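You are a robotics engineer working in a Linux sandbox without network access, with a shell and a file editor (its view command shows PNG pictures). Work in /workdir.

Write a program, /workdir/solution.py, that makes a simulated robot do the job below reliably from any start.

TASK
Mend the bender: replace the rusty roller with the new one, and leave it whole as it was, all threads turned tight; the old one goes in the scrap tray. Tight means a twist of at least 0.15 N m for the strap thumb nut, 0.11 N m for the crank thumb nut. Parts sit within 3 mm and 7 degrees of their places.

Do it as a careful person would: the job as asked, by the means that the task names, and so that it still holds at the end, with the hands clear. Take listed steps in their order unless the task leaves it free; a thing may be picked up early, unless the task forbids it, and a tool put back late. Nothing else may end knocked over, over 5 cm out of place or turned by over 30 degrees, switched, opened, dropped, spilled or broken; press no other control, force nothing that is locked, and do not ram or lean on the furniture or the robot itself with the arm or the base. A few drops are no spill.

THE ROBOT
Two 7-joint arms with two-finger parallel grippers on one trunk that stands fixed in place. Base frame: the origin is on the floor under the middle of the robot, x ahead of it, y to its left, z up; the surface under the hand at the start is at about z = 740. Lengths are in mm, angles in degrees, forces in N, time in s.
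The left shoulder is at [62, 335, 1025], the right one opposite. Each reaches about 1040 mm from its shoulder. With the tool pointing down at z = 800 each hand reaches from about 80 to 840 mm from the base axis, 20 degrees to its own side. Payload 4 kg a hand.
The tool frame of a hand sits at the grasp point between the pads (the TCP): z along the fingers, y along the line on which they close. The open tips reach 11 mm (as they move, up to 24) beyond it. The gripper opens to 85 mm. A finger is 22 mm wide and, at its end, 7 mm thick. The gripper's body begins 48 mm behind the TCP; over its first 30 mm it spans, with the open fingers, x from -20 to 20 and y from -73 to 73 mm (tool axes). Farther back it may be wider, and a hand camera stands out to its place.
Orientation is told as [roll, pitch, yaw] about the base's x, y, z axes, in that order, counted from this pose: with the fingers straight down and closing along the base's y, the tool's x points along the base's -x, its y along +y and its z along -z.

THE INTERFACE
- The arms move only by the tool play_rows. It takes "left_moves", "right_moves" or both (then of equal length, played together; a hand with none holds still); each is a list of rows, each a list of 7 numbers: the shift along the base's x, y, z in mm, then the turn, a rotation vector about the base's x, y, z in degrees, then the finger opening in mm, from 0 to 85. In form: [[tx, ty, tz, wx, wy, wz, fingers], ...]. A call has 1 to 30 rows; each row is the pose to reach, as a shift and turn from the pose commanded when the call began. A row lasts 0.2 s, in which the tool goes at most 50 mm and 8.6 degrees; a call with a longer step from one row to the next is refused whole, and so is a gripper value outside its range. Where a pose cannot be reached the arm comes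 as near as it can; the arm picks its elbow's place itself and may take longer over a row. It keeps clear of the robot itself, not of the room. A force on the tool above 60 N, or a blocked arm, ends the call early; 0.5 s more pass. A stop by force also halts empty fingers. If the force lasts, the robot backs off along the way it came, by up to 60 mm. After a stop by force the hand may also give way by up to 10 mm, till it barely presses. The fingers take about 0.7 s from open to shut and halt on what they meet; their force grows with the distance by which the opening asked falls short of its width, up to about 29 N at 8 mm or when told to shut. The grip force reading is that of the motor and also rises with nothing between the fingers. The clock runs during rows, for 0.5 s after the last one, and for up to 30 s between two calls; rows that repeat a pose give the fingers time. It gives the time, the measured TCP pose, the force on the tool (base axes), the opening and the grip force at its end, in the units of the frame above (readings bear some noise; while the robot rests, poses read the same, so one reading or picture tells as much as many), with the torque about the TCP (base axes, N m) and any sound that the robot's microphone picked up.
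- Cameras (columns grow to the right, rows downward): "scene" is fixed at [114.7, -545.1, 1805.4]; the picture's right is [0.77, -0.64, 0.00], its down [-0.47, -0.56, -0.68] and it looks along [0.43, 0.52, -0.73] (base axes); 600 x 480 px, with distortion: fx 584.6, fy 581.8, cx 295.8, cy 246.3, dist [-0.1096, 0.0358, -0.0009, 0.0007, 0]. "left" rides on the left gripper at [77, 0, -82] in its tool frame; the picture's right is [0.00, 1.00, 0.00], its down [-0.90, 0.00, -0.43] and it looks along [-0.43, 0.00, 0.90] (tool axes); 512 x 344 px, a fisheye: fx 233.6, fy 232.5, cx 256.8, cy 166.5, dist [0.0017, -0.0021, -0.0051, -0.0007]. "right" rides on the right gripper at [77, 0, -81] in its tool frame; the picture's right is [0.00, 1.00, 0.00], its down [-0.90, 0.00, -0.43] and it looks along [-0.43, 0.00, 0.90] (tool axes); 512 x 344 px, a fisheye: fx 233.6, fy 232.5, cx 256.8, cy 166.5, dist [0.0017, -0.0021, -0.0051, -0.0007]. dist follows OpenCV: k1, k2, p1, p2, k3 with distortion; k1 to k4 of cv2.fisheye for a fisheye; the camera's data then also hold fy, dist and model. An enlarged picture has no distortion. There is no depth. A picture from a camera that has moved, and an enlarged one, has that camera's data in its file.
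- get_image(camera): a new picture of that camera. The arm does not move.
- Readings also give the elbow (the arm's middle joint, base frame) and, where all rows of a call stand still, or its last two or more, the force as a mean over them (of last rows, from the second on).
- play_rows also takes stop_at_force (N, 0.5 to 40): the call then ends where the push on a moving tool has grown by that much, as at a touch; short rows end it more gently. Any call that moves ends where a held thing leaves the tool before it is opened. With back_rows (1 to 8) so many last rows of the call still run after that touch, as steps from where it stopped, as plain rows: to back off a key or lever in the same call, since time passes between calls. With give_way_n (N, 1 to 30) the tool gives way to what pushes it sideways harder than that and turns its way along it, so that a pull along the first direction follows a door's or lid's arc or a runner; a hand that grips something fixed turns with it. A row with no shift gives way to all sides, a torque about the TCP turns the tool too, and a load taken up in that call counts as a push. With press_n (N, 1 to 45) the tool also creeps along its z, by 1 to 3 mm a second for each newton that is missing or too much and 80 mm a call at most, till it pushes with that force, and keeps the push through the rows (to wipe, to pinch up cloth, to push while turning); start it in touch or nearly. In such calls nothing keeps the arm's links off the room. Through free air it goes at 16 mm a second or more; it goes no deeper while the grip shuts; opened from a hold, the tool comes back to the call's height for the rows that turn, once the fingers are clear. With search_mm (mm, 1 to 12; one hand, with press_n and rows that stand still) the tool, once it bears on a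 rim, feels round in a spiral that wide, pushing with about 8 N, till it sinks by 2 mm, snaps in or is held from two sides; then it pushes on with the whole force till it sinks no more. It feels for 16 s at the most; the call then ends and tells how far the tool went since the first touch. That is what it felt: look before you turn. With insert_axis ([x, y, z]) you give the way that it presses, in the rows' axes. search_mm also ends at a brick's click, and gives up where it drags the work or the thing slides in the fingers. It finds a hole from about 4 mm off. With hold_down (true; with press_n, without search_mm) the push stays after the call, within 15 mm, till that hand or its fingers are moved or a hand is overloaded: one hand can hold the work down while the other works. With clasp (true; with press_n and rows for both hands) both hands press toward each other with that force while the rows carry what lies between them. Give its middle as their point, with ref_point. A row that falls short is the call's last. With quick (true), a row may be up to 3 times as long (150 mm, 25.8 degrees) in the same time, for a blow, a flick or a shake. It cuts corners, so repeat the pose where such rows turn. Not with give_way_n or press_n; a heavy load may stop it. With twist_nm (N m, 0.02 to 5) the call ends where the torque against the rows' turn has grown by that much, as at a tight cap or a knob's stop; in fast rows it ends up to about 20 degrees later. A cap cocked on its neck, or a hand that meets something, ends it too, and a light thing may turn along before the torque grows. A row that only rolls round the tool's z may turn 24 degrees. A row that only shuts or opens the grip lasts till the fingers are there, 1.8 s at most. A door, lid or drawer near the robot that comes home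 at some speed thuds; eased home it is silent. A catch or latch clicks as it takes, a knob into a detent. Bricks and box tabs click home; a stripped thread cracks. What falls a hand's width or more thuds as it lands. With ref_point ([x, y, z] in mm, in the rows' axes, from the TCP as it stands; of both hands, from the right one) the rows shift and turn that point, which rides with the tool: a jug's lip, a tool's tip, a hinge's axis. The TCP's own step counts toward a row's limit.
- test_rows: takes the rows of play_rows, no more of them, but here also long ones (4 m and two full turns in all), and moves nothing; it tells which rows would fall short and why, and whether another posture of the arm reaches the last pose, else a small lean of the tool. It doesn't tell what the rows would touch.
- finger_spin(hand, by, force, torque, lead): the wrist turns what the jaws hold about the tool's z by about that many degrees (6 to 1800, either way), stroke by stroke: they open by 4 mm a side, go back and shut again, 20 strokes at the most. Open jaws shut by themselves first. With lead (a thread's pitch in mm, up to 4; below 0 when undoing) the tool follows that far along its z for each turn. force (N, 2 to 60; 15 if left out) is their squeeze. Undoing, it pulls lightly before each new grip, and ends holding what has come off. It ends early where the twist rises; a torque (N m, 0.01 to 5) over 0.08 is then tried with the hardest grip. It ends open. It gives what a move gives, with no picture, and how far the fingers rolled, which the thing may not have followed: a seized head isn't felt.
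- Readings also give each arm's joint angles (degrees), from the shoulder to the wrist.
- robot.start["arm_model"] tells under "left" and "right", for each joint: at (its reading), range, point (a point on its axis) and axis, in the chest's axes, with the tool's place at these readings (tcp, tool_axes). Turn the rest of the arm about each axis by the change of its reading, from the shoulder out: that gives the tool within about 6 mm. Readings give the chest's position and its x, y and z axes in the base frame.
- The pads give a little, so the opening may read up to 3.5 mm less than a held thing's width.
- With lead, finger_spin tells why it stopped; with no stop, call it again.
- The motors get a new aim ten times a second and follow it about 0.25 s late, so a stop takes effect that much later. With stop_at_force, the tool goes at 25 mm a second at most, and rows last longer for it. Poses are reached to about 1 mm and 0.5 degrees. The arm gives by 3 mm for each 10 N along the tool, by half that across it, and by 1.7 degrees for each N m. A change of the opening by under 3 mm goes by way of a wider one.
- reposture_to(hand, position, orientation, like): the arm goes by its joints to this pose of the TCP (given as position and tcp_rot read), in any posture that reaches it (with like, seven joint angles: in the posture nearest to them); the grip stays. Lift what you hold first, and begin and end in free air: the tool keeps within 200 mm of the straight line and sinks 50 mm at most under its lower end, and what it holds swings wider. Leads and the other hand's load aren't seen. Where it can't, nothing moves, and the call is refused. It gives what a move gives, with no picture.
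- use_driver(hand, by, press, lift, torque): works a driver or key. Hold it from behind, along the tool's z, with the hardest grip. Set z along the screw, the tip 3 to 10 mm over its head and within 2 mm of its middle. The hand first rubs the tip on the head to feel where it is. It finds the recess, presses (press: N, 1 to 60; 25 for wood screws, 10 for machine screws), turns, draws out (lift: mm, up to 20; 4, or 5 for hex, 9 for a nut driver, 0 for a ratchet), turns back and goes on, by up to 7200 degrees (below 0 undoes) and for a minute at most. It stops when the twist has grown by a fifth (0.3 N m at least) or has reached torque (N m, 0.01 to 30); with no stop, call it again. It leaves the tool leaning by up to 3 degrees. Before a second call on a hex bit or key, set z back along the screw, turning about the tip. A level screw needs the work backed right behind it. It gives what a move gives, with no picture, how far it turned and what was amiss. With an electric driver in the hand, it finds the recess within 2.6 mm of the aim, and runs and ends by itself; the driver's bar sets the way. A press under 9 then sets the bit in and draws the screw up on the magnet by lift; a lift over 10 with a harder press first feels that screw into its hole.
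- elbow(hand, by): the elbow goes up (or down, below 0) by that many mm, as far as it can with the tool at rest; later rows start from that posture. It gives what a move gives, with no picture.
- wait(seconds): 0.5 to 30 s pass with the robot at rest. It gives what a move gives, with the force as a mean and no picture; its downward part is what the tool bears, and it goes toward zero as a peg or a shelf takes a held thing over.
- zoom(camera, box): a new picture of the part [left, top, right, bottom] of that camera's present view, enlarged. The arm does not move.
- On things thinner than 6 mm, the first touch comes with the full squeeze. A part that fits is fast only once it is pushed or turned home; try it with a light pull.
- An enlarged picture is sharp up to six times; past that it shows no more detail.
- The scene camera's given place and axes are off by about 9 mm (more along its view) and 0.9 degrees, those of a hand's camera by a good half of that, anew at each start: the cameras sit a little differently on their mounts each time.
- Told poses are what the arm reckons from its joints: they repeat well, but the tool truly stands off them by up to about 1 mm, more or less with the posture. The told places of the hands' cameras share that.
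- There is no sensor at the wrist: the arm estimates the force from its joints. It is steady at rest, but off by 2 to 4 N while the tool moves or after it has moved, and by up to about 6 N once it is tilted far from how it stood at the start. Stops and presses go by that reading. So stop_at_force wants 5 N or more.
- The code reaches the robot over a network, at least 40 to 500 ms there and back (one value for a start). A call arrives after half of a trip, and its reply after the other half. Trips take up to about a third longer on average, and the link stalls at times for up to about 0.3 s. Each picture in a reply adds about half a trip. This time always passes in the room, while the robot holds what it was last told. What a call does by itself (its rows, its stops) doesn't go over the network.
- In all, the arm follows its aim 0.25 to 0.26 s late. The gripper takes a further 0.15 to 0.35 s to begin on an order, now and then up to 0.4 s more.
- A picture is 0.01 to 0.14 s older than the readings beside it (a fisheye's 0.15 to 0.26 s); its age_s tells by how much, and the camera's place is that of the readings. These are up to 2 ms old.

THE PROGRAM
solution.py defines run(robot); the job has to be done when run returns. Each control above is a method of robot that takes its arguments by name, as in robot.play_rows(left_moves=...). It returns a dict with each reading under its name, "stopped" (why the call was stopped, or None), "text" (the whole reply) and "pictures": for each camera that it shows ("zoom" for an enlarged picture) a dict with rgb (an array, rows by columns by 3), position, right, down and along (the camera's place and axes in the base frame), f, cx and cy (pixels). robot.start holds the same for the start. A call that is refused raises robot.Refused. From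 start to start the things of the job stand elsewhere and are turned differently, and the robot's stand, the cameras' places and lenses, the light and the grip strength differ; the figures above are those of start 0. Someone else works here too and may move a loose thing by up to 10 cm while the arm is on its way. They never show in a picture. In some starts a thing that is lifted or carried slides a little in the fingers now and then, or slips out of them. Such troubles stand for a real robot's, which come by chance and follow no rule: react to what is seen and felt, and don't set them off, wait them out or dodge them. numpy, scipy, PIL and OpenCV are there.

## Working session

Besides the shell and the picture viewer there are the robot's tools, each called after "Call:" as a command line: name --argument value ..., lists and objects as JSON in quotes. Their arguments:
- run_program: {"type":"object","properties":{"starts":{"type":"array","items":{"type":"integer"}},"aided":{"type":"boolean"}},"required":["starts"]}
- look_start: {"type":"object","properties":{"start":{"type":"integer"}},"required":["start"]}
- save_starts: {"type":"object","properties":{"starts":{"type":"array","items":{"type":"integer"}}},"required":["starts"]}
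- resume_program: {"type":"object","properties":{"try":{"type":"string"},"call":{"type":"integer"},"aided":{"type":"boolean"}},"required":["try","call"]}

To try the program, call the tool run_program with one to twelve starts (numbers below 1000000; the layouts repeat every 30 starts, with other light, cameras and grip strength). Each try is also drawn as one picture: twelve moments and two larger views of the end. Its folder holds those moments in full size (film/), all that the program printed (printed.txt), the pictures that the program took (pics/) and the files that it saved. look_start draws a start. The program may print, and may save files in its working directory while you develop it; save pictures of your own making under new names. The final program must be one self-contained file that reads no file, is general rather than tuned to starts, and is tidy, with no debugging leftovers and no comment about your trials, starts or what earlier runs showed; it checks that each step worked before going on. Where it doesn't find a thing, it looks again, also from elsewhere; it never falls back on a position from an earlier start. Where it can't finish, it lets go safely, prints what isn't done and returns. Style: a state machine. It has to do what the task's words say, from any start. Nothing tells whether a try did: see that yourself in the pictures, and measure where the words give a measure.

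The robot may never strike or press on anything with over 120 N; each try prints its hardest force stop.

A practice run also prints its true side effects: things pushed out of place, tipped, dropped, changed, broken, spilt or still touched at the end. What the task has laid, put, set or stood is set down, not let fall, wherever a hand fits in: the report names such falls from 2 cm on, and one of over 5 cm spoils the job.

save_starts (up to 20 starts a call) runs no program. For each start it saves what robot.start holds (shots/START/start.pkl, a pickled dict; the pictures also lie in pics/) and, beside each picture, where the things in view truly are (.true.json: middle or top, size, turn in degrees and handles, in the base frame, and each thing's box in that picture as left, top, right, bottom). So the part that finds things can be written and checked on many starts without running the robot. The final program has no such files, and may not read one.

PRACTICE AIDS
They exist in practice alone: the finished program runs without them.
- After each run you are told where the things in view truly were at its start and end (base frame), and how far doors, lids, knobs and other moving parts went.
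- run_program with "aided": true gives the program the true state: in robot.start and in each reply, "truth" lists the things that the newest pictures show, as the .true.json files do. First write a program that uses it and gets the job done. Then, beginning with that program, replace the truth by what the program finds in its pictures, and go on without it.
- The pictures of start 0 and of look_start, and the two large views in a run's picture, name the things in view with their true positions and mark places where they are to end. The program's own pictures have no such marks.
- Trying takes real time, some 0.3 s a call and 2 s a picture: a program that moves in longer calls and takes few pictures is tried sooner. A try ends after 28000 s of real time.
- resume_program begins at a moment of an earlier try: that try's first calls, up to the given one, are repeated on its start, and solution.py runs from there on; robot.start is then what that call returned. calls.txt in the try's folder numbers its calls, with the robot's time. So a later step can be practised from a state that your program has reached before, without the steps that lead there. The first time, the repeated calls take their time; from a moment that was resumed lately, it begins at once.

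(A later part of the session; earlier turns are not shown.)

```bash
cd /workdir && cat runs/020_start10/log.txt | cut -c1-190 | tail -120
```

```text
      ! 232 play_rows hardest press of base, trunk or arm so far: 84 N at [329.6, 313.8, 883.0]
    make#45 x2 left strap thumb nut met 0.73 at [329.3,314.0,755.0] tilt 180 err [-0.8,-0.0,0.5] tilt 180
575s c233 take left strap thumb nut
      ! 234 play_rows hardest press of base, trunk or arm so far: 84 N at [291.6, 317.1, 885.9]
    see#46 left strap thumb nut met 0.74 at [329.1,314.4,755.0] yaw 0.0 tilt 180 err [-1.1,0.4,0.5] tilt 180
      ! 236 play_rows hardest press of base, trunk or arm so far: 84 N at [326.7, 322.2, 802.3]
      ! 237 play_rows hardest press of base, trunk or arm so far: 84 N at [326.7, 322.1, 802.7]
    see#47 left strap thumb nut met 0.83 at [329.3,313.9,755.0] yaw 0.0 tilt 180 err [-0.8,-0.1,0.5] tilt 180
      ! 239 play_rows hardest press of base, trunk or arm so far: 84 N at [327.8, 322.4, 790.6]
      ! 240 play_rows hardest press of base, trunk or arm so far: 84 N at [327.6, 322.3, 788.5]
      ! 241 play_rows the left upper arm leant on something, up to 21 N; hardest press of base, trunk or arm so far: 84 N at [327.1, 323.1, 786.5]
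      ! 242 play_rows the left upper arm leant on something, up to 93 N; hardest press of base, trunk or arm so far: 92 N; stopped in row 4 (left hand): the arm was blocked (upper arm on som
    grip lean -35 width 40.0 off [5.2,3.8,15.1,2.0,-1.4,-1.0] wj [72.0,34.0,-3.0] j [-46.0,40.0,-14.0,139.0,-62.0,26.0,-8.0]
Mishap: the fingers met something above the left strap thumb nut.
598s c242 get_clear left strap thumb nut
      ! 243 play_rows hardest press of base, trunk or arm so far: 92 N at [332.1, 326.1, 782.2]
      ! 244 play_rows hardest press of base, trunk or arm so far: 92 N at [332.2, 326.3, 877.6]
      ! 245 play_rows hardest press of base, trunk or arm so far: 92 N at [332.1, 326.5, 892.3]
604s c245 survey left strap thumb nut
      ! 246 play_rows hardest press of base, trunk or arm so far: 92 N at [331.9, 325.2, 969.8]
      ! 247 reposture_to hardest press of base, trunk or arm so far: 92 N at [455.8, 240.2, 1064.7]
      ! 248 play_rows hardest press of base, trunk or arm so far: 92 N at [455.8, 240.3, 1064.7]
    search left strap thumb nut
      ! 250 play_rows hardest press of base, trunk or arm so far: 92 N at [328.4, 314.3, 883.0]
      ! 252 play_rows hardest press of base, trunk or arm so far: 92 N at [329.2, 314.4, 882.3]
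    make#50 x2 left strap thumb nut met 0.73 at [329.3,313.7,755.0] tilt 180 err [-0.9,-0.3,0.5] tilt 180
616s c253 take left strap thumb nut
      ! 254 play_rows hardest press of base, trunk or arm so far: 92 N at [292.5, 316.5, 885.8]
    see#51 left strap thumb nut met 0.74 at [329.1,314.1,755.0] yaw 0.0 tilt 180 err [-1.0,0.1,0.5] tilt 180
      ! 256 play_rows hardest press of base, trunk or arm so far: 92 N at [326.8, 322.0, 802.7]
      ! 257 play_rows hardest press of base, trunk or arm so far: 92 N at [326.7, 322.0, 802.7]
    see#52 left strap thumb nut met 0.82 at [329.3,314.2,755.0] yaw 0.0 tilt 180 err [-0.9,0.2,0.5] tilt 180
      ! 259 play_rows hardest press of base, trunk or arm so far: 92 N at [326.9, 321.8, 791.3]
      ! 260 play_rows hardest press of base, trunk or arm so far: 92 N at [326.6, 321.6, 788.4]
      ! 261 play_rows the left upper arm leant on something, up to 14 N; hardest press of base, trunk or arm so far: 92 N at [327.7, 323.1, 785.9]
      ! 262 play_rows the left upper arm leant on something, up to 96 N; hardest press of base, trunk or arm so far: 95 N; stopped in row 4 (left hand): the arm was blocked (upper arm on som
    grip lean -35 width 39.2 off [6.2,5.3,13.4,1.8,-1.2,-0.8] wj [72.0,34.0,-3.0] j [-46.0,40.0,-13.0,139.0,-62.0,27.0,-8.0]
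Mishap: the fingers met something above the left strap thumb nut.
638s c262 get_clear left strap thumb nut
      ! 263 play_rows hardest press of base, trunk or arm so far: 95 N at [333.2, 327.1, 780.5]
      ! 264 play_rows hardest press of base, trunk or arm so far: 95 N at [332.5, 326.8, 876.4]
      ! 265 play_rows hardest press of base, trunk or arm so far: 95 N at [333.0, 327.3, 890.9]
644s c265 survey left strap thumb nut
      ! 266 play_rows hardest press of base, trunk or arm so far: 95 N at [333.3, 326.6, 969.7]
      ! 267 reposture_to hardest press of base, trunk or arm so far: 95 N at [455.9, 239.4, 1064.9]
      ! 268 play_rows hardest press of base, trunk or arm so far: 95 N at [455.8, 239.6, 1064.7]
    search left strap thumb nut
      ! 270 play_rows hardest press of base, trunk or arm so far: 95 N at [328.6, 314.9, 882.8]
      ! 272 play_rows hardest press of base, trunk or arm so far: 95 N at [329.4, 313.4, 882.9]
    make#55 x2 left strap thumb nut met 0.73 at [329.4,313.9,755.0] tilt 180 err [-0.8,-0.1,0.5] tilt 180
656s c273 take left strap thumb nut
      ! 274 play_rows hardest press of base, trunk or arm so far: 95 N at [291.8, 316.9, 885.3]
    see#56 left strap thumb nut met 0.75 at [329.0,314.4,755.0] yaw 0.0 tilt 180 err [-1.1,0.4,0.5] tilt 180
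      ! 276 play_rows hardest press of base, trunk or arm so far: 95 N at [327.0, 322.3, 803.3]
      ! 277 play_rows hardest press of base, trunk or arm so far: 95 N at [326.9, 322.1, 802.9]
    see#57 left strap thumb nut met 0.81 at [329.5,313.7,755.0] yaw 0.0 tilt 180 err [-0.7,-0.3,0.5] tilt 180
      ! 279 play_rows hardest press of base, trunk or arm so far: 95 N at [327.7, 322.2, 791.1]
      ! 280 play_rows hardest press of base, trunk or arm so far: 95 N at [327.1, 322.9, 788.0]
      ! 281 play_rows the left upper arm leant on something, up to 8 N; hardest press of base, trunk or arm so far: 95 N at [326.4, 321.7, 785.8]
      ! 282 play_rows the left upper arm leant on something, up to 89 N; hardest press of base, trunk or arm so far: 95 N; stopped in row 4 (left hand): the arm was blocked (upper arm on som
    grip lean -35 width 40.0 off [4.9,4.1,14.0,1.7,-0.9,-0.8] wj [72.0,34.0,-3.0] j [-46.0,40.0,-13.0,139.0,-61.0,27.0,-8.0]
Mishap: the fingers met something above the left strap thumb nut.
678s c282 get_clear left strap thumb nut
      ! 283 play_rows hardest press of base, trunk or arm so far: 95 N at [331.8, 326.3, 781.1]
      ! 284 play_rows hardest press of base, trunk or arm so far: 95 N at [332.1, 325.8, 877.2]
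      ! 285 play_rows hardest press of base, trunk or arm so far: 95 N at [331.6, 326.2, 890.8]
685s c285 survey left strap thumb nut
      ! 286 play_rows hardest press of base, trunk or arm so far: 95 N at [331.8, 326.1, 970.1]
      ! 287 reposture_to hardest press of base, trunk or arm so far: 95 N at [455.9, 239.9, 1064.9]
      ! 288 play_rows hardest press of base, trunk or arm so far: 95 N at [455.9, 239.8, 1065.2]
    search left strap thumb nut
      ! 290 play_rows hardest press of base, trunk or arm so far: 95 N at [328.7, 314.4, 882.3]
      ! 292 play_rows hardest press of base, trunk or arm so far: 95 N at [328.8, 314.6, 882.9]
    make#60 x2 left strap thumb nut met 0.74 at [329.2,313.6,755.0] tilt 180 err [-1.0,-0.4,0.5] tilt 180
696s c293 take left strap thumb nut
      ! 294 play_rows hardest press of base, trunk or arm so far: 95 N at [291.6, 316.6, 885.2]
    see#61 left strap thumb nut met 0.75 at [329.2,314.1,755.0] yaw 0.0 tilt 180 err [-1.0,0.1,0.5] tilt 180
      ! 296 play_rows hardest press of base, trunk or arm so far: 95 N at [326.7, 321.7, 803.2]
      ! 297 play_rows hardest press of base, trunk or arm so far: 95 N at [326.7, 321.7, 803.5]
    see#62 left strap thumb nut met 0.80 at [329.3,313.5,755.0] yaw 0.0 tilt 180 err [-0.8,-0.5,0.5] tilt 180
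      ! 299 play_rows hardest press of base, trunk or arm so far: 95 N at [328.3, 322.6, 790.7]
      ! 300 play_rows the left upper arm leant on something, up to 6 N; hardest press of base, trunk or arm so far: 95 N at [327.4, 322.2, 788.1]
      ! 301 play_rows the left upper arm leant on something, up to 20 N; hardest press of base, trunk or arm so far: 95 N at [328.5, 322.0, 786.8]
      ! 302 play_rows the left upper arm leant on something, up to 86 N; hardest press of base, trunk or arm so far: 95 N; stopped in row 4 (left hand): the arm was blocked (upper arm on som
    grip lean -35 width 40.0 off [5.4,4.1,16.3,1.7,-1.1,-0.8] wj [72.0,34.0,-3.0] j [-46.0,40.0,-13.0,139.0,-61.0,27.0,-9.0]
Mishap: the fingers met something above the left strap thumb nut.
718s c302 get_clear left strap thumb nut
      ! 303 play_rows hardest press of base, trunk or arm so far: 95 N at [332.5, 326.1, 783.4]
      ! 304 play_rows hardest press of base, trunk or arm so far: 95 N at [332.5, 325.6, 878.7]
      ! 305 play_rows hardest press of base, trunk or arm so far: 95 N at [332.4, 325.8, 893.0]
725s c305 survey left strap thumb nut
      ! 306 play_rows hardest press of base, trunk or arm so far: 95 N at [332.1, 326.4, 970.5]
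      ! 307 reposture_to hardest press of base, trunk or arm so far: 95 N at [456.1, 239.4, 1065.1]
      ! 308 play_rows hardest press of base, trunk or arm so far: 95 N at [455.9, 239.4, 1065.0]
    search left strap thumb nut
      ! 310 play_rows hardest press of base, trunk or arm so far: 95 N at [328.3, 314.5, 882.4]
      ! 312 play_rows hardest press of base, trunk or arm so far: 95 N at [329.5, 314.5, 882.9]
    make#65 x2 left strap thumb nut met 0.74 at [329.3,313.8,755.0] tilt 180 err [-0.9,-0.2,0.5] tilt 180
736s c313 take left strap thumb nut
      ! 314 play_rows hardest press of base, trunk or arm so far: 95 N at [292.2, 316.7, 885.3]
    see#66 left strap thumb nut met 0.74 at [329.6,314.3,755.0] yaw 0.0 tilt 180 err [-0.6,0.3,0.5] tilt 180
      ! 316 play_rows hardest press of base, trunk or arm so far: 95 N at [327.5, 321.9, 802.9]
      ! 317 play_rows hardest press of base, trunk or arm so far: 95 N at [327.4, 321.8, 802.8]
    see#67 left strap thumb nut met 0.81 at [329.4,313.9,755.0] yaw 0.0 tilt 180 err [-0.8,-0.1,0.5] tilt 180
      ! 319 play_rows hardest press of base, trunk or arm so far: 95 N at [327.4, 322.6, 791.2]
      ! 320 play_rows the left upper arm leant on something, up to 8 N; hardest press of base, trunk or arm so far: 95 N at [327.6, 322.3, 788.6]
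      ! 321 play_rows the left upper arm leant on something, up to 22 N; hardest press of base, trunk or arm so far: 95 N at [328.3, 323.5, 786.6]
      ! 322 play_rows the left upper arm leant on something, up to 82 N; hardest press of base, trunk or arm so far: 95 N; stopped in row 4 (left hand): the arm was blocked (upper arm on som
    grip lean -35 width 39.2 off [5.7,5.2,14.8,1.7,-1.0,-0.4] wj [72.0,34.0,-3.0] j [-46.0,40.0,-13.0,139.0,-61.0,27.0,-8.0]
Mishap: the fingers met something above the left strap thumb nut.
758s c322 get_clear left strap thumb nut
      ! 323 play_rows hardest press of base, trunk or arm so far: 95 N at [333.1, 327.4, 781.9]
      ! 324 play_rows hardest press of base, trunk or arm so far: 95 N at [332.9, 327.1, 877.7]
      ! 325 play_rows hardest press of base, trunk or arm so far: 95 N at [332.7, 327.4, 892.3]
765s c325 give_up left strap thumb nut
      ! 326 play_rows hardest press of base, trunk or arm so far: 95 N at [332.7, 327.4, 892.3]
      ! 327 play_rows hardest press of base, trunk or arm so far: 95 N at [333.5, 327.1, 990.3]
      ! 328 play_rows hardest press of base, trunk or arm so far: 95 N at [333.3, 326.8, 999.7]
Not done: rusty roller, new roller, top strap, right strap thumb nut, left strap thumb nut, crank, crank thumb nut.
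END t 771.5 calls 328 mishaps 9 elbow (535.1, 'c261') cpu 153
```

```bash
cd /workdir && cat src/a_geom.py src/b_view.py
```

```text
# ---------------------------------------------------------------- geometry

def turn(axis, degrees):
    """4x4 rotation about a named axis."""
    T = np.eye(4)
    T[:3, :3] = Rotation.from_euler(axis, degrees, degrees=True).as_matrix()
    return T


def shift(x=0.0, y=0.0, z=0.0):
    T = np.eye(4)
    T[:3, 3] = x, y, z
    return T


def small_motion(q):
    """4x4 from a shift (mm) and a rotation vector (degrees)."""
    T = shift(*q[:3])
    T[:3, :3] = Rotation.from_rotvec(q[3:6], degrees=True).as_matrix()
    return T


def raised(T, height):
    return shift(z=height) @ T


def apply(T, points):
    return np.asarray(points, float) @ T[:3, :3].T + T[:3, 3]


def rotvec(T):
    return Rotation.from_matrix(T[:3, :3]).as_rotvec(degrees=True)


def yaw_of(T):
    return math.degrees(math.atan2(T[1, 0] - T[0, 1], T[0, 0] + T[1, 1]))


def heading(vector):
    return math.degrees(math.atan2(vector[1], vector[0]))


def tilt_of(T):
    return math.degrees(math.acos(np.clip(T[2, 2], -1, 1)))


def apart(A, B):
    """Level distance between two poses."""
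    return float(np.linalg.norm(A[:2, 3] - B[:2, 3]))


def wrap(degrees, period=360.0):
    return (degrees + period / 2) % period - period / 2


def grid(*axes):
    return np.stack(np.meshgrid(*axes, indexing="ij"), -1).reshape(-1, len(axes))


def span(half, step):
    n = round(half / step)
    return np.arange(-n, n + 1) * step


def line(a, b, spacing):
    """Points along a segment, and their tangents."""
    a, b = np.array(a, float), np.array(b, float)
    length = np.linalg.norm(b - a)
    n = max(2, round(length / spacing))
    return a + (np.arange(n)[:, None] + 0.5) / n * (b - a), np.tile((b - a) / length, (n, 1))


def circle(r, centre, spacing):
    """Points along a level circle, and their tangents."""
    a = np.linspace(0, 2 * np.pi, max(12, round(2 * np.pi * r / spacing)), endpoint=False)
    return (np.c_[r * np.cos(a), r * np.sin(a), 0 * a] + centre, np.c_[-np.sin(a), np.cos(a), 0 * a])


def slab(start, way, low, high):
    """Range of t for which start + t * way lies between low and high."""
    way = np.where(np.abs(way) < 1e-9, 1e-9, way)
    a, b = (low - start) / way, (high - start) / way
    return np.minimum(a, b), np.maximum(a, b)


class Ring:
    """A circular edge on a level face: a bore's mouth or a marking."""

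    def __init__(self, r, z, x=0.0, y=0.0):
        self.r, self.centre = r, (x, y, z)

    def edges(self, eye, spacing):
        return [circle(self.r, self.centre, spacing)]

    def hides(self, points, eye):
        return np.zeros(len(points), bool)

    def fill(self, spacing):
        return np.empty((0, 3))


class Cylinder:
    """An upright cylinder; rims names the heights at which it shows a circular edge."""

    def __init__(self, r, low, high, x=0.0, y=0.0, rims=None, sides=True):
        self.r, self.low, self.high, self.xy = r, low, high, np.array([x, y])
        self.rims, self.sides = (low, high) if rims is None else rims, sides

    def edges(self, eye, spacing):
        found = [circle(self.r, (*self.xy, z), spacing) for z in self.rims]
        to_eye = eye[:2] - self.xy
        far = np.linalg.norm(to_eye)
        if self.sides and far > 1.5 * self.r:
            for side in (-1, 1):
                a = math.atan2(to_eye[1], to_eye[0]) + side * math.acos(self.r / far)
                xy = self.xy + self.r * np.array([math.cos(a), math.sin(a)])
                found.append(line((*xy, self.low), (*xy, self.high), spacing))
        return found

    def hides(self, points, eye):
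        way, p = eye - points, points[:, :2] - self.xy
        t0, t1 = slab(points[:, 2], way[:, 2], self.low + SKIN, self.high - SKIN)
        a = (way[:, :2] ** 2).sum(1) + 1e-9
        b = (p * way[:, :2]).sum(1)
        root = np.sqrt(np.maximum(b * b - a * ((p * p).sum(1) - (self.r - SKIN) ** 2), 0))
        return np.maximum(np.maximum(t0, (-b - root) / a), 0) < np.minimum(t1, (root - b) / a)

    def fill(self, spacing):
        heights = np.linspace(self.low, self.high, 2 + int((self.high - self.low) / spacing))
        return np.vstack([circle(self.r, (*self.xy, z), spacing)[0] for z in heights])


class Box:
    """A box along the axes that shows the edges of its top, or of a side where it is seen from there."""

    def __init__(self, low, high):
        self.low, self.high = np.array(low, float), np.array(high, float)
        self.corners = grid(*zip(self.low, self.high))

    def edges(self, eye, spacing):
        beyond = (eye - np.clip(eye, self.low, self.high)) * (1, 1, 3)
        axis = np.abs(beyond).argmax()
        level = (self.high if beyond[axis] > 0 else self.low)[axis]
        face = self.corners[self.corners[:, axis] == level][[0, 1, 3, 2]]
        return [line(a, b, spacing) for a, b in zip(face, np.roll(face, 1, 0))]

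    def hides(self, points, eye):
        t0, t1 = slab(points, eye - points, self.low + SKIN, self.high - SKIN)
        return np.maximum(t0.max(1), 0) < t1.min(1)

    def fill(self, spacing):
        return grid(*(np.linspace(a, b, 2 + int((b - a) / spacing)) for a, b in zip(self.low, self.high)))

    def distance(self, points):
        """To the nearest of the points; below 0 where one is inside."""
        beyond = np.maximum(self.low - points, points - self.high)
        return (np.linalg.norm(np.maximum(beyond, 0), axis=1) + np.minimum(beyond.max(1), 0)).min()


class Wall(Box):
    """A box that shows only the outer edge of its top."""

    def edges(self, eye, spacing):
        return [max(super().edges(eye, spacing), key=lambda edge: np.abs(edge[0][:, :2]).max(1).mean())]


def corners(boxes):
    return np.vstack([box.corners for box in boxes])


def outline(solids, T, eye, spacing, others=()):
    """The edges of solids at pose T that the eye sees: points and tangents in the solids' frame.

    others lists (solids, pose) of things that may hide them.
    """
    local_eye = apply(np.linalg.inv(T), eye)
    pieces = [e for s in solids for e in s.edges(local_eye, spacing)]
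    points, tangents = np.vstack([p for p, _ in pieces]), np.vstack([t for _, t in pieces])
    seen = np.ones(len(points), bool)
    for group, pose in [(solids, T), *others]:
        back = np.linalg.inv(pose)
        there, eye_there = apply(back @ T, points), apply(back, eye)
        for solid in group:
            seen &= ~solid.hides(there, eye_there)
    return points[seen], tangents[seen]


# ---------------------------------------------------------------- pictures

FINE = 2, 1.5, 1, 0.7, 0.5, 0.5     # shrinking reaches of a fit
GOOD_FIT = 0.6                      # share of an outline that has to lie on edges


def good_fit(pose):
    """The models are truest from above, so less is asked of a thing on its side."""
    return GOOD_FIT - 0.1 * (abs(pose[2, 2]) < 0.7)


def told_camera(picture):
    pose = shift(*picture["position"])
    pose[:3, :3] = Rotation.from_matrix(np.c_[picture["right"], picture["down"], picture["along"]]).as_matrix()
    return pose


class View:
    """A picture of the hand's camera; mount is the camera's pose on the hand.

    in_hand lists (solids, pose) of the fingers and of what they hold, which hide other things.
    """

    def __init__(self, picture, hand, mount, in_hand=()):
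        self.rgb = np.ascontiguousarray(picture["rgb"][:, :, :3])
        self.hand, self.pose, self.in_hand = hand, hand @ mount, in_hand
        self.focal = np.array([picture["f"], picture.get("fy", picture["f"])])
        self.centre = np.array([picture["cx"], picture["cy"]])
        self.fisheye = picture.get("model") == "fisheye"
        self.dist = picture.get("dist")

    @property
    def eye(self):
        return self.pose[:3, 3]

    def project(self, points):
        p = (np.asarray(points, float) - self.eye) @ self.pose[:3, :3]
        if not self.fisheye:
            return self.centre + self.focal * p[..., :2] / np.maximum(p[..., 2:], 1e-3)
        r = np.maximum(np.hypot(p[..., 0], p[..., 1]), 1e-9)
        angle = np.minimum(np.arctan2(r, p[..., 2]), 1.4)
        angle = angle * (1 + sum(k * angle ** (2 * i + 2) for i, k in enumerate(self.dist)))
        return self.centre + self.focal * p[..., :2] * (angle / r)[..., None]

    def shows(self, pixels):
        inside = ((pixels > 2) & (pixels < np.array(self.rgb.shape[1::-1]) - 3)).all(-1)
        if self.fisheye:
            inside &= np.linalg.norm((pixels - self.centre) / self.focal, axis=-1) < 1.05
        return inside

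    def scale(self, point):
        """Pixels to the mm at a point."""
        across = np.cross(point - self.eye, self.pose[:3, 1])
        return np.linalg.norm(self.project(point + across / np.linalg.norm(across)) - self.project(point))

    def smooth(self):
        return cv2.GaussianBlur(self.rgb.astype(np.float32), (0, 0), 0.9)

    def tone(self):
        """Log colour, in which an edge is as strong in the shade as in the light."""
        return np.log(self.smooth + DARK)

    def slopes(self):
        """Edge direction, as a doubled angle, times the edge's strength squared."""
        gx, gy = (cv2.Sobel(self.tone, cv2.CV_32F, *d, scale=1 / 8) for d in ((1, 0), (0, 1)))
        return np.dstack([(gx * gx - gy * gy).sum(2), 2 * (gx * gy).sum(2)])

    def edge_field(self, reach):
        """The slopes spread over reach pixels, with all clear edges alike in strength."""
        field = cv2.GaussianBlur(self.slopes, (0, 0), max(reach / 2, 0.6)) * max(reach / 2, 1)
        return field / (np.linalg.norm(field, axis=2, keepdims=True) + EDGE ** 2)

    def normals(self, points, tangents):
        pixels = self.project(points)
        along = self.project(points + 0.2 * tangents) - pixels
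        along /= np.linalg.norm(along, axis=-1, keepdims=True) + 1e-9
        return pixels, np.stack([-along[..., 1], along[..., 0]], -1)

    def nearest_edges(self, pixels, normals, reach):
        """For each pixel, the offset to the best edge along its normal, and that edge's weight."""
        reach = max(reach, 2.0)
        steps, along = span(reach + 1, 0.5), normals[:, ::-1] * (1, -1)
        at = pixels[:, None] + steps[:, None] * normals[:, None]
        profile = np.mean([cv2.remap(self.smooth, (at + k * along[:, None]).astype(np.float32), None,
                                     cv2.INTER_LINEAR, borderMode=cv2.BORDER_REPLICATE)
                           for k in span(3, 1.5)], 0)
        slope = np.linalg.norm(profile[:, 2:] - profile[:, :-2], axis=2)
        left, mid, right, steps = slope[:, :-2], slope[:, 1:-1], slope[:, 2:], steps[2:-2]
        contrast = mid / (profile[:, 2:-2].mean(2) + DARK)
        merit = np.where((mid >= left) & (mid > right), contrast / (contrast + 3 * EDGE), 0)
        merit = merit * np.exp(-0.5 * (steps / (0.6 * reach)) ** 2)
        best = np.arange(len(pixels)), merit.argmax(1)
        left, mid, right, contrast = left[best], mid[best], right[best], contrast[best]
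        offset = steps[best[1]] + 0.25 * (right - left) / np.maximum(2 * mid - left - right, 1e-6)
        weight = contrast ** 2 / (contrast ** 2 + EDGE ** 2) * (merit[best] > 0)
        return np.where(merit[best] > 0, offset, 0), weight


def sample(image, pixels):
    at = np.rint(pixels).astype(int)
    return image[np.clip(at[..., 1], 0, image.shape[0] - 1), np.clip(at[..., 0], 0, image.shape[1] - 1)]


def moved(T, motion):
    """T after a shift and a turn about its own origin, both told along the base's axes."""
    return shift(*T[:3, 3]) @ small_motion(motion) @ shift(*-T[:3, 3]) @ T


def rate_poses(view, solids, T, motions, reach, others=()):
    """How well the outline lies on the picture's edges after each of the motions."""
    points, tangents = outline(solids, T, view.eye, max(2.0, reach), [*others, *view.in_hand])
    if len(points) < 8:
        return np.zeros(len(motions))
    field, marks = view.edge_field(reach * view.scale(T[:3, 3])), []
    for batch in np.array_split(motions, 1 + len(motions) // 2000):
        R = (Rotation.from_rotvec(batch[:, 3:], degrees=True).as_matrix() @ T[:3, :3]).transpose(0, 2, 1)
        pixels, n = view.normals(points @ R + (T[:3, 3] + batch[:, :3])[:, None], tangents @ R)
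        f = sample(field, pixels)
        match = f[..., 0] * (n[..., 0] ** 2 - n[..., 1] ** 2) + f[..., 1] * 2 * n[..., 0] * n[..., 1]
        marks.append((match * view.shows(pixels)).mean(1))
    return np.concatenate(marks)


def fit_edges(place, sigma, reaches, spacing=1.0):
    """Fits parameters so that outlines lie on the pictures' edges.

    place(q) sets the views' cameras and lists (view, solids, pose, others); sigma tells how far each
    parameter may be from 0 (0: held). Gives the parameters and the share of the outline that is met.
    """
    sigma = np.array(sigma, float)
    free, q = np.flatnonzero(sigma), np.zeros(len(sigma))
    for reach in reaches:
        models, normals, targets, weights, scales = {}, [], [], [], []
        for index, (view, solids, T, others) in enumerate(place(q)):
            points, tangents = outline(solids, T, view.eye, spacing, others)
            pixels, n = view.normals(apply(T, points), tangents @ T[:3, :3].T)
            keep = view.shows(pixels)
            if keep.sum() < 8:
                continue
            scale = view.scale(T[:3, 3])
            offset, weight = view.nearest_edges(pixels[keep], n[keep], reach * scale)
            models[index] = points[keep]
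            normals.append(n[keep])
            targets.append((pixels[keep] * n[keep]).sum(1) + offset)
            weights.append(weight)
            scales.append(np.full(len(weight), scale))
        if not models:
            return q, 0.0
        normals, targets, weights, scales = map(np.concatenate, (normals, targets, weights, scales))

        def misfit(q):
            pixels = np.vstack([view.project(apply(T, models[index]))
                                for index, (view, _, T, _) in enumerate(place(q)) if index in models])
            return ((pixels * normals).sum(1) - targets) / scales

        error = misfit(q)
        J = np.stack([(misfit(q + 0.01 * e) - error) / 0.01 for e in np.eye(len(q))[free]], 1)
        step = np.zeros(len(free))
        for _ in range(6):
            w = weights * spacing / (1 + ((error + J @ step) / (0.35 * reach)) ** 2)
            step = -np.linalg.solve((J.T * w) @ J + np.diag(sigma[free] ** -2.0),
                                    (J.T * w) @ error + q[free] / sigma[free] ** 2)
        q[free] += step
    near = np.abs(misfit(q)) < np.maximum(0.9 * reaches[-1], 1 / scales)
    return q, float(np.mean(near * weights))


def fit_pose(views, solids, T, sigma, reaches, others=()):
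    """Refines a pose by a small motion about its origin; gives it with the share of the outline that is met."""
    def place(q):
        return [(view, solids, moved(T, q), [*others, *view.in_hand]) for view in views]

    q, met = fit_edges(place, sigma, reaches)
    return moved(T, q), met


def level_motions(half, step, yaws=(0,)):
    return grid(span(half, step), span(half, step), [0], [0], [0], yaws)


def colour_mark(view, shape, poses):
    """How well the shape's colour stands out from its surroundings at each of the poses, from 0 to 1."""
    shade = view.tone @ shape.colour.astype(np.float32)
    found, seen = [], np.ones(len(poses), bool)
    for points in (shape.inside, shape.outside):
        pixels = view.project(points @ poses[:, :3, :3].transpose(0, 2, 1) + poses[:, None, :3, 3])
        found.append(sample(shade, pixels))
        seen &= view.shows(pixels).mean(1) > 0.8
    inside, outside = found
    contrast = np.maximum(inside.mean(1) - 0.5 * inside.std(1) - np.quantile(outside, 0.65, axis=1), 0)
    return np.tanh(1.5 * contrast) * seen


def likely_poses(view, shape, spots, others=(), count=16):
    """Where a shape may stand on one of the spots: (mark, pose), the best first."""
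    attitudes, found = shape.turned(shape.rests[0]), []
    poses = np.repeat(attitudes, len(spots), 0)
    poses[:, :3, 3] += np.tile(spots, (len(attitudes), 1))
    marks = np.concatenate([colour_mark(view, shape, batch) for batch in np.array_split(poses, 1 + len(poses) // 20000)])
    for _ in range(count):
        guess, colour = poses[marks.argmax()], marks.max()
        if colour < 0.25:
            break
        marks[(np.linalg.norm(poses[:, :3, 3] - guess[:3, 3], axis=1) < 20)
              & ((poses[:, :3, :3] * guess[:3, :3]).sum((1, 2)) > 2.7)] = 0
        motions = level_motions(12, 2, span(15 * bool(shape.period), 3))
        edges = rate_poses(view, shape.solids, guess, motions, 3.0, others)
        found.append((colour * edges.max(), moved(guess, motions[edges.argmax()])))
    return sorted(found, key=lambda entry: -entry[0])


def changed_spots(view, earlier, spots, colour):
    """Those of the spots near which a view has more of a colour than an earlier one."""
    pixels = [v.project(spots + (0, 0, 6)) for v in (view, earlier)]
    gain = (sample(view.tone, pixels[0]) - sample(earlier.tone, pixels[1])) @ colour
    changed = spots[(gain > np.median(gain) + 0.35) & view.shows(pixels[0]) & earlier.shows(pixels[1])]
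    return spots[cKDTree(changed).query_ball_point(spots, 14, return_length=True) >= 15]
```

```bash
cd /workdir && ls runs | sed 's/_.*//' | uniq -c | tr '\n' ' '; echo; for d in runs/*; do f=$d/log.txt; [ -f $f ] || f=$d/printed.txt; if grep -q 'slipped' $f 2>/dev/null; then echo "== $d"; grep -B3 -A6 'slipped' $f | grep -v '  ! ' | cut -c1-150 | head -24; fi; done
```

```text
      1 002       1 004       1 005       1 006       1 007       1 008       2 009       1 010       1 011       4 012       2 013      12 014       1 015      12 016       1 017      12 018       1 019       4 020 
== runs/016_start7
    see#19 top strap met 0.99 at [597.2,159.5,794.0] yaw 89.8 tilt 0 err [1.2,-0.5,0.1] dyaw -0.2 tilt 0
    see#20 top strap met 0.88 at [596.6,159.6,794.0] yaw 89.5 tilt 0 err [0.6,-0.4,0.1] dyaw -0.5 tilt 0
870s c337 lift top strap
Mishap: the top strap slipped out of the fingers.
874s c338 get_clear top strap
879s c341 survey top strap
887s c345 take rusty roller
    see#22 rusty roller met 0.36 at [584.4,161.2,772.0] yaw -0.3 tilt 0 err [-11.4,1.2,-0.7] tilt 0
Mishap: the rusty roller is not where it was.
888s c347 get_clear rusty roller
== runs/018_start1
    see#26 top strap met 0.98 at [545.4,109.8,794.0] yaw 89.8 tilt 0 err [-0.6,-0.2,0.1] dyaw -0.2 tilt 0
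    see#27 top strap met 0.97 at [545.7,109.8,794.0] yaw 89.7 tilt 0 err [-0.3,-0.2,0.1] dyaw -0.3 tilt 0
447s c172 lift top strap
Mishap: the top strap slipped out of the fingers.
450s c173 get_clear top strap
456s c176 survey top strap
    search top strap
    see#29 top strap met 0.98 at [545.8,110.6,794.1] yaw 90.7 tilt 0 err [-0.2,0.6,0.2] dyaw -0.3 tilt 0
466s c182 take top strap
    see#30 top strap met 0.99 at [545.7,110.3,794.1] yaw 90.7 tilt 0 err [-0.3,0.3,0.2] dyaw -0.3 tilt 0
```

```bash
cd /workdir && grep -v 'hardest press' runs/020_start10/log.txt | cut -c1-170 | head -90; echo ======; grep -v 'hardest press' runs/020_start16/log.txt | cut -c1-170 | head -60
```

```text
0s c0 begin bender
3s c1 find_bender bender
    likely#0 [(0.64, '[494.0,210.0,740.0]', 0), (0.4, '[462.0,210.0,740.0]', 0), (0.28, '[430.0,208.0,740.0]', 0)]
12s c4 calibrate bender
    see#4 crank met 0.90 at [494.5,210.1,824.0] yaw -179.7 tilt 0 err [-1.0,-0.1,1.0] dyaw 0.3 tilt 1
    bender [495.8,210.0,740.0] 0.13 mount [-79.3,-3.7,81.4] err [-0.1,0.0,-0.5] tilt 0
30s c13 survey bender
    search scrap tray
    likely#6 [(0.94, '[551.0,-19.0,740.0]', 0), (0.93, '[553.0,-20.0,740.0]', 0), (0.84, '[551.0,-18.0,740.0]', 0)]
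    make#8 x2 scrap tray met 0.86 at [550.4,-21.2,740.0] tilt 0 err [-0.6,-1.2,-0.8] dyaw 0.1 tilt 0
    search new roller
    likely#9 [(0.78, '[379.0,136.0,740.0]', 0), (0.29, '[386.0,144.0,740.0]', 0), (0.29, '[640.0,-168.0,740.0]', 0)]
    make#11 x2 new roller met 0.90 at [378.1,136.3,740.0] tilt 0 err [0.3,0.3,-0.7] tilt 0
65s c32 unscrew crank thumb nut
    pull True rise/F 5.9 -1.7
162s c58 lift crank thumb nut
162s c59 park crank thumb nut
DROP crank thumb nut 98
Mishap: dropped on purpose.
168s c61 get_clear crank thumb nut
173s c64 survey crank thumb nut
    search crank thumb nut
    make#12 x1 crank thumb nut met 0.92 at [469.9,19.1,740.0] tilt 0 err [1.1,3.1,0.5] tilt 180
    make#14 x2 crank thumb nut met 0.88 at [468.3,16.3,755.0] tilt 180 err [-0.9,0.3,0.5] tilt 180
188s c72 take crank thumb nut
    see#15 crank thumb nut met 0.93 at [468.1,16.0,755.0] yaw 0.0 tilt 180 err [-1.0,0.0,0.5] tilt 180
    see#16 crank thumb nut met 0.91 at [468.8,15.8,755.0] yaw 0.0 tilt 180 err [-0.4,-0.2,0.5] tilt 180
    grip lean -25 width 27.7 off [0.7,0.1,-0.2,0.4,0.1,-0.1] wj [-88.0,12.0,-64.0] j [60.0,43.0,21.0,117.0,-61.0,1.0,-150.0]
214s c82 lift crank thumb nut
216s c83 park crank thumb nut
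    down lean 50 rest 105 off [0.2,-0.5,-0.1,-0.1,0.3,0.4] wj [-39.0,77.0,150.0] j [91.0,68.0,46.0,81.0,0.0,69.0,-118.0]
228s c89 survey crank thumb nut
    search crank thumb nut
    make#17 x1 crank thumb nut met 0.83 at [400.6,19.1,754.5] tilt 95 err [1.1,0.7,-0.3] tilt 90
    make#19 x2 crank thumb nut met 0.93 at [398.9,19.0,754.7] tilt 90 err [-0.3,0.5,0.5] tilt 90
246s c97 take crank thumb nut
    see#20 crank thumb nut met 0.96 at [399.1,18.6,754.7] yaw 60.9 tilt 90 err [-0.3,0.1,0.5] tilt 90
    see#21 crank thumb nut met 0.94 at [398.9,19.4,754.7] yaw 59.1 tilt 90 err [-0.3,0.8,0.5] tilt 90
    grip lean -0 width 27.7 off [-0.2,-0.2,0.1,-0.1,0.3,-0.1] wj [-0.0,35.0,103.0] j [38.0,42.0,-5.0,103.0,5.0,35.0,-107.0]
267s c106 lift crank thumb nut
270s c107 park crank thumb nut
    down lean 50 rest 40 off [-0.2,0.1,-0.0,0.0,0.1,-0.0] wj [-35.0,80.0,152.0] j [79.0,61.0,13.0,79.0,26.0,77.0,-143.0]
279s c112 survey crank thumb nut
    search crank thumb nut
    make#22 x1 crank thumb nut met 0.80 at [363.2,0.9,761.0] tilt 135 err [4.8,4.4,8.6] tilt 0
    make#24 x2 crank thumb nut met 0.94 at [355.9,-7.6,740.0] tilt 0 err [0.1,0.4,0.5] tilt 0
299s c120 take crank
    see#25 crank met 0.86 at [495.6,210.6,824.0] yaw -176.7 tilt 0 err [0.1,-0.1,1.0] dyaw 0.3 tilt 2
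    see#26 crank met 0.87 at [495.4,210.3,824.0] yaw -177.0 tilt 0 err [-0.1,-0.3,1.0] dyaw 0.0 tilt 2
317s c129 lift crank
319s c130 park crank
DROP crank 139
Mishap: dropped on purpose.
323s c132 get_clear crank
327s c135 survey crank
    search crank
    make#27 x1 crank met 0.84 at [453.8,78.7,751.9] tilt 88 err [1.7,1.4,1.6] dyaw -1.6 tilt 88
    make#29 x2 crank met 0.69 at [451.1,77.9,751.9] tilt 88 err [-0.4,-0.8,1.6] dyaw 0.8 tilt 88
342s c143 take crank
    see#30 crank met 0.75 at [450.2,77.1,751.9] yaw 174.2 tilt 88 err [-1.2,-1.8,1.6] dyaw 1.2 tilt 88
    see#31 crank met 0.51 at [448.6,76.9,751.9] yaw 179.5 tilt 88 err [-1.1,-4.9,1.6] dyaw 6.5 tilt 88
    grip lean -35 width 17.3 off [-0.2,0.2,-0.1,0.2,-0.0,-0.0] wj [-22.0,71.0,-26.0] j [39.0,61.0,-32.0,82.0,45.0,82.0,9.0]
362s c152 lift crank
364s c153 park crank
    down lean 50 rest 4 off [-0.1,0.5,-0.1,0.2,-0.1,0.0] wj [-95.0,48.0,160.0] j [70.0,48.0,-2.0,117.0,93.0,49.0,-155.0]
376s c159 survey crank
    see#33 new roller met 0.05 at [391.8,130.1,740.0] yaw 0.0 tilt 0 err [11.9,-90.9,-0.7] tilt 0
    search new roller
    make#33 x1 new roller met 0.80 at [375.6,222.0,738.9] tilt 5 err [-2.0,0.9,-1.9] tilt 0
    make#35 x2 new roller met 0.78 at [380.1,220.4,740.0] tilt 0 err [0.3,-0.6,-0.7] tilt 0
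    search crank
    make#35 x1 crank met 0.87 at [436.4,30.5,740.6] tilt 3 err [1.2,-0.9,0.1] dyaw 0.2 tilt 3
    make#37 x2 crank met 0.82 at [435.4,31.0,740.6] tilt 3 err [0.1,-0.3,0.1] dyaw 0.2 tilt 3
414s c173 unscrew left strap thumb nut
    pull True rise/F 5.8 -0.3
508s c199 lift left strap thumb nut
509s c200 park left strap thumb nut
DROP left strap thumb nut 42
Mishap: dropped on purpose.
513s c202 get_clear left strap thumb nut
519s c205 survey left strap thumb nut
    search left strap thumb nut
    make#38 x1 left strap thumb nut met 0.85 at [325.3,317.1,746.0] tilt 50 err [0.5,0.4,3.7] tilt 180
    make#40 x2 left strap thumb nut met 0.74 at [329.0,313.6,755.0] tilt 180 err [-1.2,-0.4,0.5] tilt 180
536s c213 take left strap thumb nut
    see#41 left strap thumb nut met 0.74 at [329.1,314.2,755.0] yaw 0.0 tilt 180 err [-1.1,0.2,0.5] tilt 180
    see#42 left strap thumb nut met 0.81 at [329.2,314.1,755.0] yaw 0.0 tilt 180 err [-1.0,0.1,0.5] tilt 180
      ! 221 play_rows the left upper arm leant on something, up to 24 N at [328.3, 320.5, 786.8]
    grip lean -35 width 40.0 off [5.9,2.7,16.4,1.8,-1.4,-0.9] wj [72.0,34.0,-3.0] j [-46.0,39.0,-14.0,139.0,-62.0,27.0,-8.0]
Mishap: the fingers met something above the left strap thumb nut.
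======
0s c0 begin bender
3s c1 find_bender bender
    likely#0 [(0.67, '[544.0,108.0,740.0]', 0), (0.31, '[508.0,108.0,740.0]', 0), (0.24, '[482.0,110.0,740.0]', 0)]
13s c4 calibrate bender
    see#4 crank met 0.91 at [544.1,109.8,824.0] yaw -179.9 tilt 0 err [-1.4,-0.3,1.0] dyaw 0.1 tilt 1
    bender [545.4,109.6,740.0] 0.03 mount [-78.7,-1.1,89.6] err [-0.4,-0.4,-0.5] tilt 0
32s c13 survey bender
    search scrap tray
    likely#6 [(0.91, '[615.0,-52.0,740.0]', 0), (0.69, '[614.0,-49.0,740.0]', 0), (0.6, '[622.0,-51.0,740.0]', 0)]
    make#8 x2 scrap tray met 0.98 at [614.3,-53.2,740.0] tilt 0 err [-0.7,-1.2,-0.8] dyaw -0.4 tilt 0
    search new roller
    likely#9 [(0.78, '[588.0,284.0,740.0]', 0), (0.42, '[587.0,275.0,740.0]', 0), (0.08, '[572.0,34.0,772.0]', 0)]
    make#11 x2 new roller met 0.85 at [587.5,284.1,740.0] tilt 0 err [-0.4,0.1,-0.7] tilt 0
69s c32 unscrew crank thumb nut
    pull True rise/F 5.5 1.4
171s c58 lift crank thumb nut
172s c59 park crank thumb nut
      ! 60 play_rows heard: thud at [495.7, 255.4, 890.3]
DROP crank thumb nut 136
Mishap: dropped on purpose.
179s c61 get_clear crank thumb nut
183s c64 survey crank thumb nut
    search crank thumb nut
    make#12 x1 crank thumb nut met 0.76 at [503.9,237.6,747.9] tilt 50 err [-0.7,3.9,5.6] tilt 0
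    make#14 x2 crank thumb nut met 0.90 at [505.9,226.9,740.0] tilt 0 err [0.1,-1.1,0.5] tilt 0
199s c72 take crank
    see#15 crank met 0.83 at [545.1,110.0,824.0] yaw -176.8 tilt 0 err [-0.3,-0.6,1.0] dyaw 0.2 tilt 3
    see#16 crank met 0.83 at [544.7,110.4,824.0] yaw -177.1 tilt 0 err [-0.8,-0.1,1.0] dyaw -0.1 tilt 3
219s c81 lift crank
221s c82 park crank
      ! 84 play_rows heard: thud, thud, thud at [472.4, -8.8, 889.1]
DROP crank 98
Mishap: dropped on purpose.
225s c84 get_clear crank
230s c87 survey crank
    search crank
    make#17 x1 crank met 0.00 at [379.4,471.1,740.0] tilt 0 err [-64.1,474.1,749.0] dyaw 72.0 tilt 88
    make#19 x2 crank met 0.00 at [472.8,-8.8,740.0] tilt 0 err [29.3,-5.8,749.0] dyaw 72.0 tilt 88
    make#19 x1 crank met 0.91 at [562.2,85.1,783.9] tilt 88 err [70.9,118.7,773.6] dyaw 158.7 tilt 88
    make#21 x2 crank met 0.00 at [545.4,115.6,772.0] tilt 0 err [101.9,118.6,781.0] dyaw 72.0 tilt 88
    likely#22 [(0.35, '[591.0,-115.0,745.0]', 3), (0.35, '[563.0,-25.0,745.0]', 3), (0.27, '[557.0,-32.0,745.0]', 3)]
    make#24 x2 crank met 0.00 at [574.0,-89.2,744.0] tilt 0 err [130.5,-86.2,753.0] dyaw 72.0 tilt 88
    make#26 x2 crank met 0.00 at [569.3,-55.2,744.0] tilt 0 err [125.8,-52.2,753.0] dyaw 72.0 tilt 88
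    likely#27 [(0.34, '[693.0,-309.0,741.0]', 3), (0.34, '[581.0,-105.0,745.0]', 3), (0.29, '[559.0,-39.0,745.0]', 3)]
    make#28 x1 crank met 0.00 at [689.4,-278.4,740.0] tilt 0 err [245.9,-275.4,749.0] dyaw 72.0 tilt 88
    likely#29 [(0.64, '[589.0,284.0,741.0]', 3), (0.42, '[783.0,209.0,741.0]', 3), (0.37, '[592.0,-111.0,745.0]', 3)]
    make#31 x2 crank met 0.00 at [559.1,290.0,740.0] tilt 0 err [115.6,293.0,749.0] dyaw 72.0 tilt 88
    make#33 x2 crank met 0.00 at [777.8,239.4,740.0] tilt 0 err [334.3,242.4,749.0] dyaw 72.0 tilt 88
      ! 131 reposture_to the left forearm leant on something, up to 17 N; stopped (left hand): the arm was blocked; the commanded pose is now the measured one at [699.9, 
Mishap: the arm was stopped (stopped (left hand): the arm was blocked; the commanded pose is now the measured one).
367s c131 get_clear crank
369s c133 survey crank
    search crank
    make#34 x1 crank met 0.57 at [560.2,-23.3,744.6] tilt 3 err [97.4,-49.1,752.1] dyaw 1.6 tilt 88
    make#36 x2 crank met 0.31 at [564.9,-91.5,755.9] tilt 88 err [99.9,-53.8,745.6] dyaw -176.7 tilt 88
    make#38 x2 crank met 0.00 at [472.8,-8.8,740.0] tilt 0 err [29.3,-5.8,749.0] dyaw 72.0 tilt 88
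    make#38 x1 crank met 0.56 at [575.8,166.1,783.9] tilt 88 err [80.0,141.7,773.6] dyaw -23.6 tilt 88
    make#40 x2 crank met 0.00 at [554.5,138.6,772.0] tilt 0 err [111.0,141.6,781.0] dyaw 72.0 tilt 88
    likely#41 [(0.34, '[591.0,-117.0,745.0]', 3), (0.29, '[557.0,-32.0,745.0]', 3), (0.25, '[597.0,-118.0,745.0]', 3)]
    make#43 x2 crank met 0.00 at [576.8,-89.6,744.0] tilt 0 err [133.3,-86.6,753.0] dyaw 72.0 tilt 88
```

```bash
cd /workdir && for d in runs/012* runs/013* runs/014* runs/015* runs/016* runs/017* runs/018* runs/019*; do f=$d/log.txt; [ -f $f ] || f=$d/printed.txt; m=$(grep 'Mishap\|Trouble' $f | cut -c1-130 | uniq -c | head -3); [ -n "$m" ] && echo "== $d" && echo "$m"; done; cat runs/018_start1/calls.txt | sed -n 168,176p | cut -c1-300
```

```text
== runs/013_start0
      1 Mishap: the left strap thumb nut does not come off.
     10 Mishap: there is no room to put the top strap down.
== runs/013_start9
      1 Mishap: the crank is not where it was.
== runs/014_start0
      7 Mishap: the scrap tray is not to be seen.
== runs/014_start11
     10 Mishap: the scrap tray is not where it was.
== runs/014_start13
      7 Mishap: the scrap tray is not to be seen.
== runs/014_start15
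      3 Mishap: the scrap tray is not to be seen.
     10 Mishap: the scrap tray is not where it was.
== runs/014_start18
      7 Mishap: the scrap tray is not to be seen.
== runs/014_start2
      1 Mishap: the scrap tray is not to be seen.
      1 Mishap: the rusty roller is not in the tray.
      9 Mishap: the scrap tray is not where it was.
== runs/014_start21
      5 Mishap: the scrap tray is not to be seen.
     10 Mishap: the scrap tray is not where it was.
== runs/014_start24
      1 Mishap: the left strap thumb nut does not come tight.
      1 Mishap: the crank is not where it was.
== runs/014_start26
      7 Mishap: the scrap tray is not to be seen.
== runs/014_start3
      7 Mishap: the scrap tray is not to be seen.
== runs/014_start6
      1 Mishap: the scrap tray is not to be seen.
     10 Mishap: the scrap tray is not where it was.
== runs/014_start7
      7 Mishap: the scrap tray is not to be seen.
== runs/016_start11
      1 Mishap: the crank is not where it was.
== runs/016_start15
      1 Mishap: the arm was stopped (stopped in row 10 (left hand): the held thing left the tool; the commanded pose is now the measured o
      3 Mishap: the right strap thumb nut is not where it was.
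== runs/016_start18
      1 Mishap: the arm was stopped (stopped in row 11 (left hand): the held thing left the tool; the commanded pose is now the measured o
== runs/016_start3
      1 Mishap: the new roller does not go on.
== runs/016_start7
      2 Mishap: the crank thumb nut does not come off.
      1 Mishap: the right strap thumb nut does not come off.
      1 Mishap: the top strap slipped out of the fingers.
== runs/018_start1
      1 Mishap: the top strap slipped out of the fingers.
== runs/018_start12
      7 Mishap: the crank is not where it was.
== runs/018_start14
      5 Mishap: the fingers met something above the top strap.
      7 Mishap: the rusty roller is not where it was.
== runs/018_start19
      2 Mishap: the rusty roller is not where it was.
== runs/018_start4
      7 Mishap: the rusty roller is not where it was.
== runs/018_start7
      1 Mishap: the new roller is not where it was.
168 441.8 s play_rows
169 442.6 s play_rows
170 443.4 s play_rows
171 444.8 s play_rows
172 446.8 s play_rows
173 449.5 s play_rows
174 450.7 s play_rows
175 452.0 s play_rows
176 455.8 s play_rows
```

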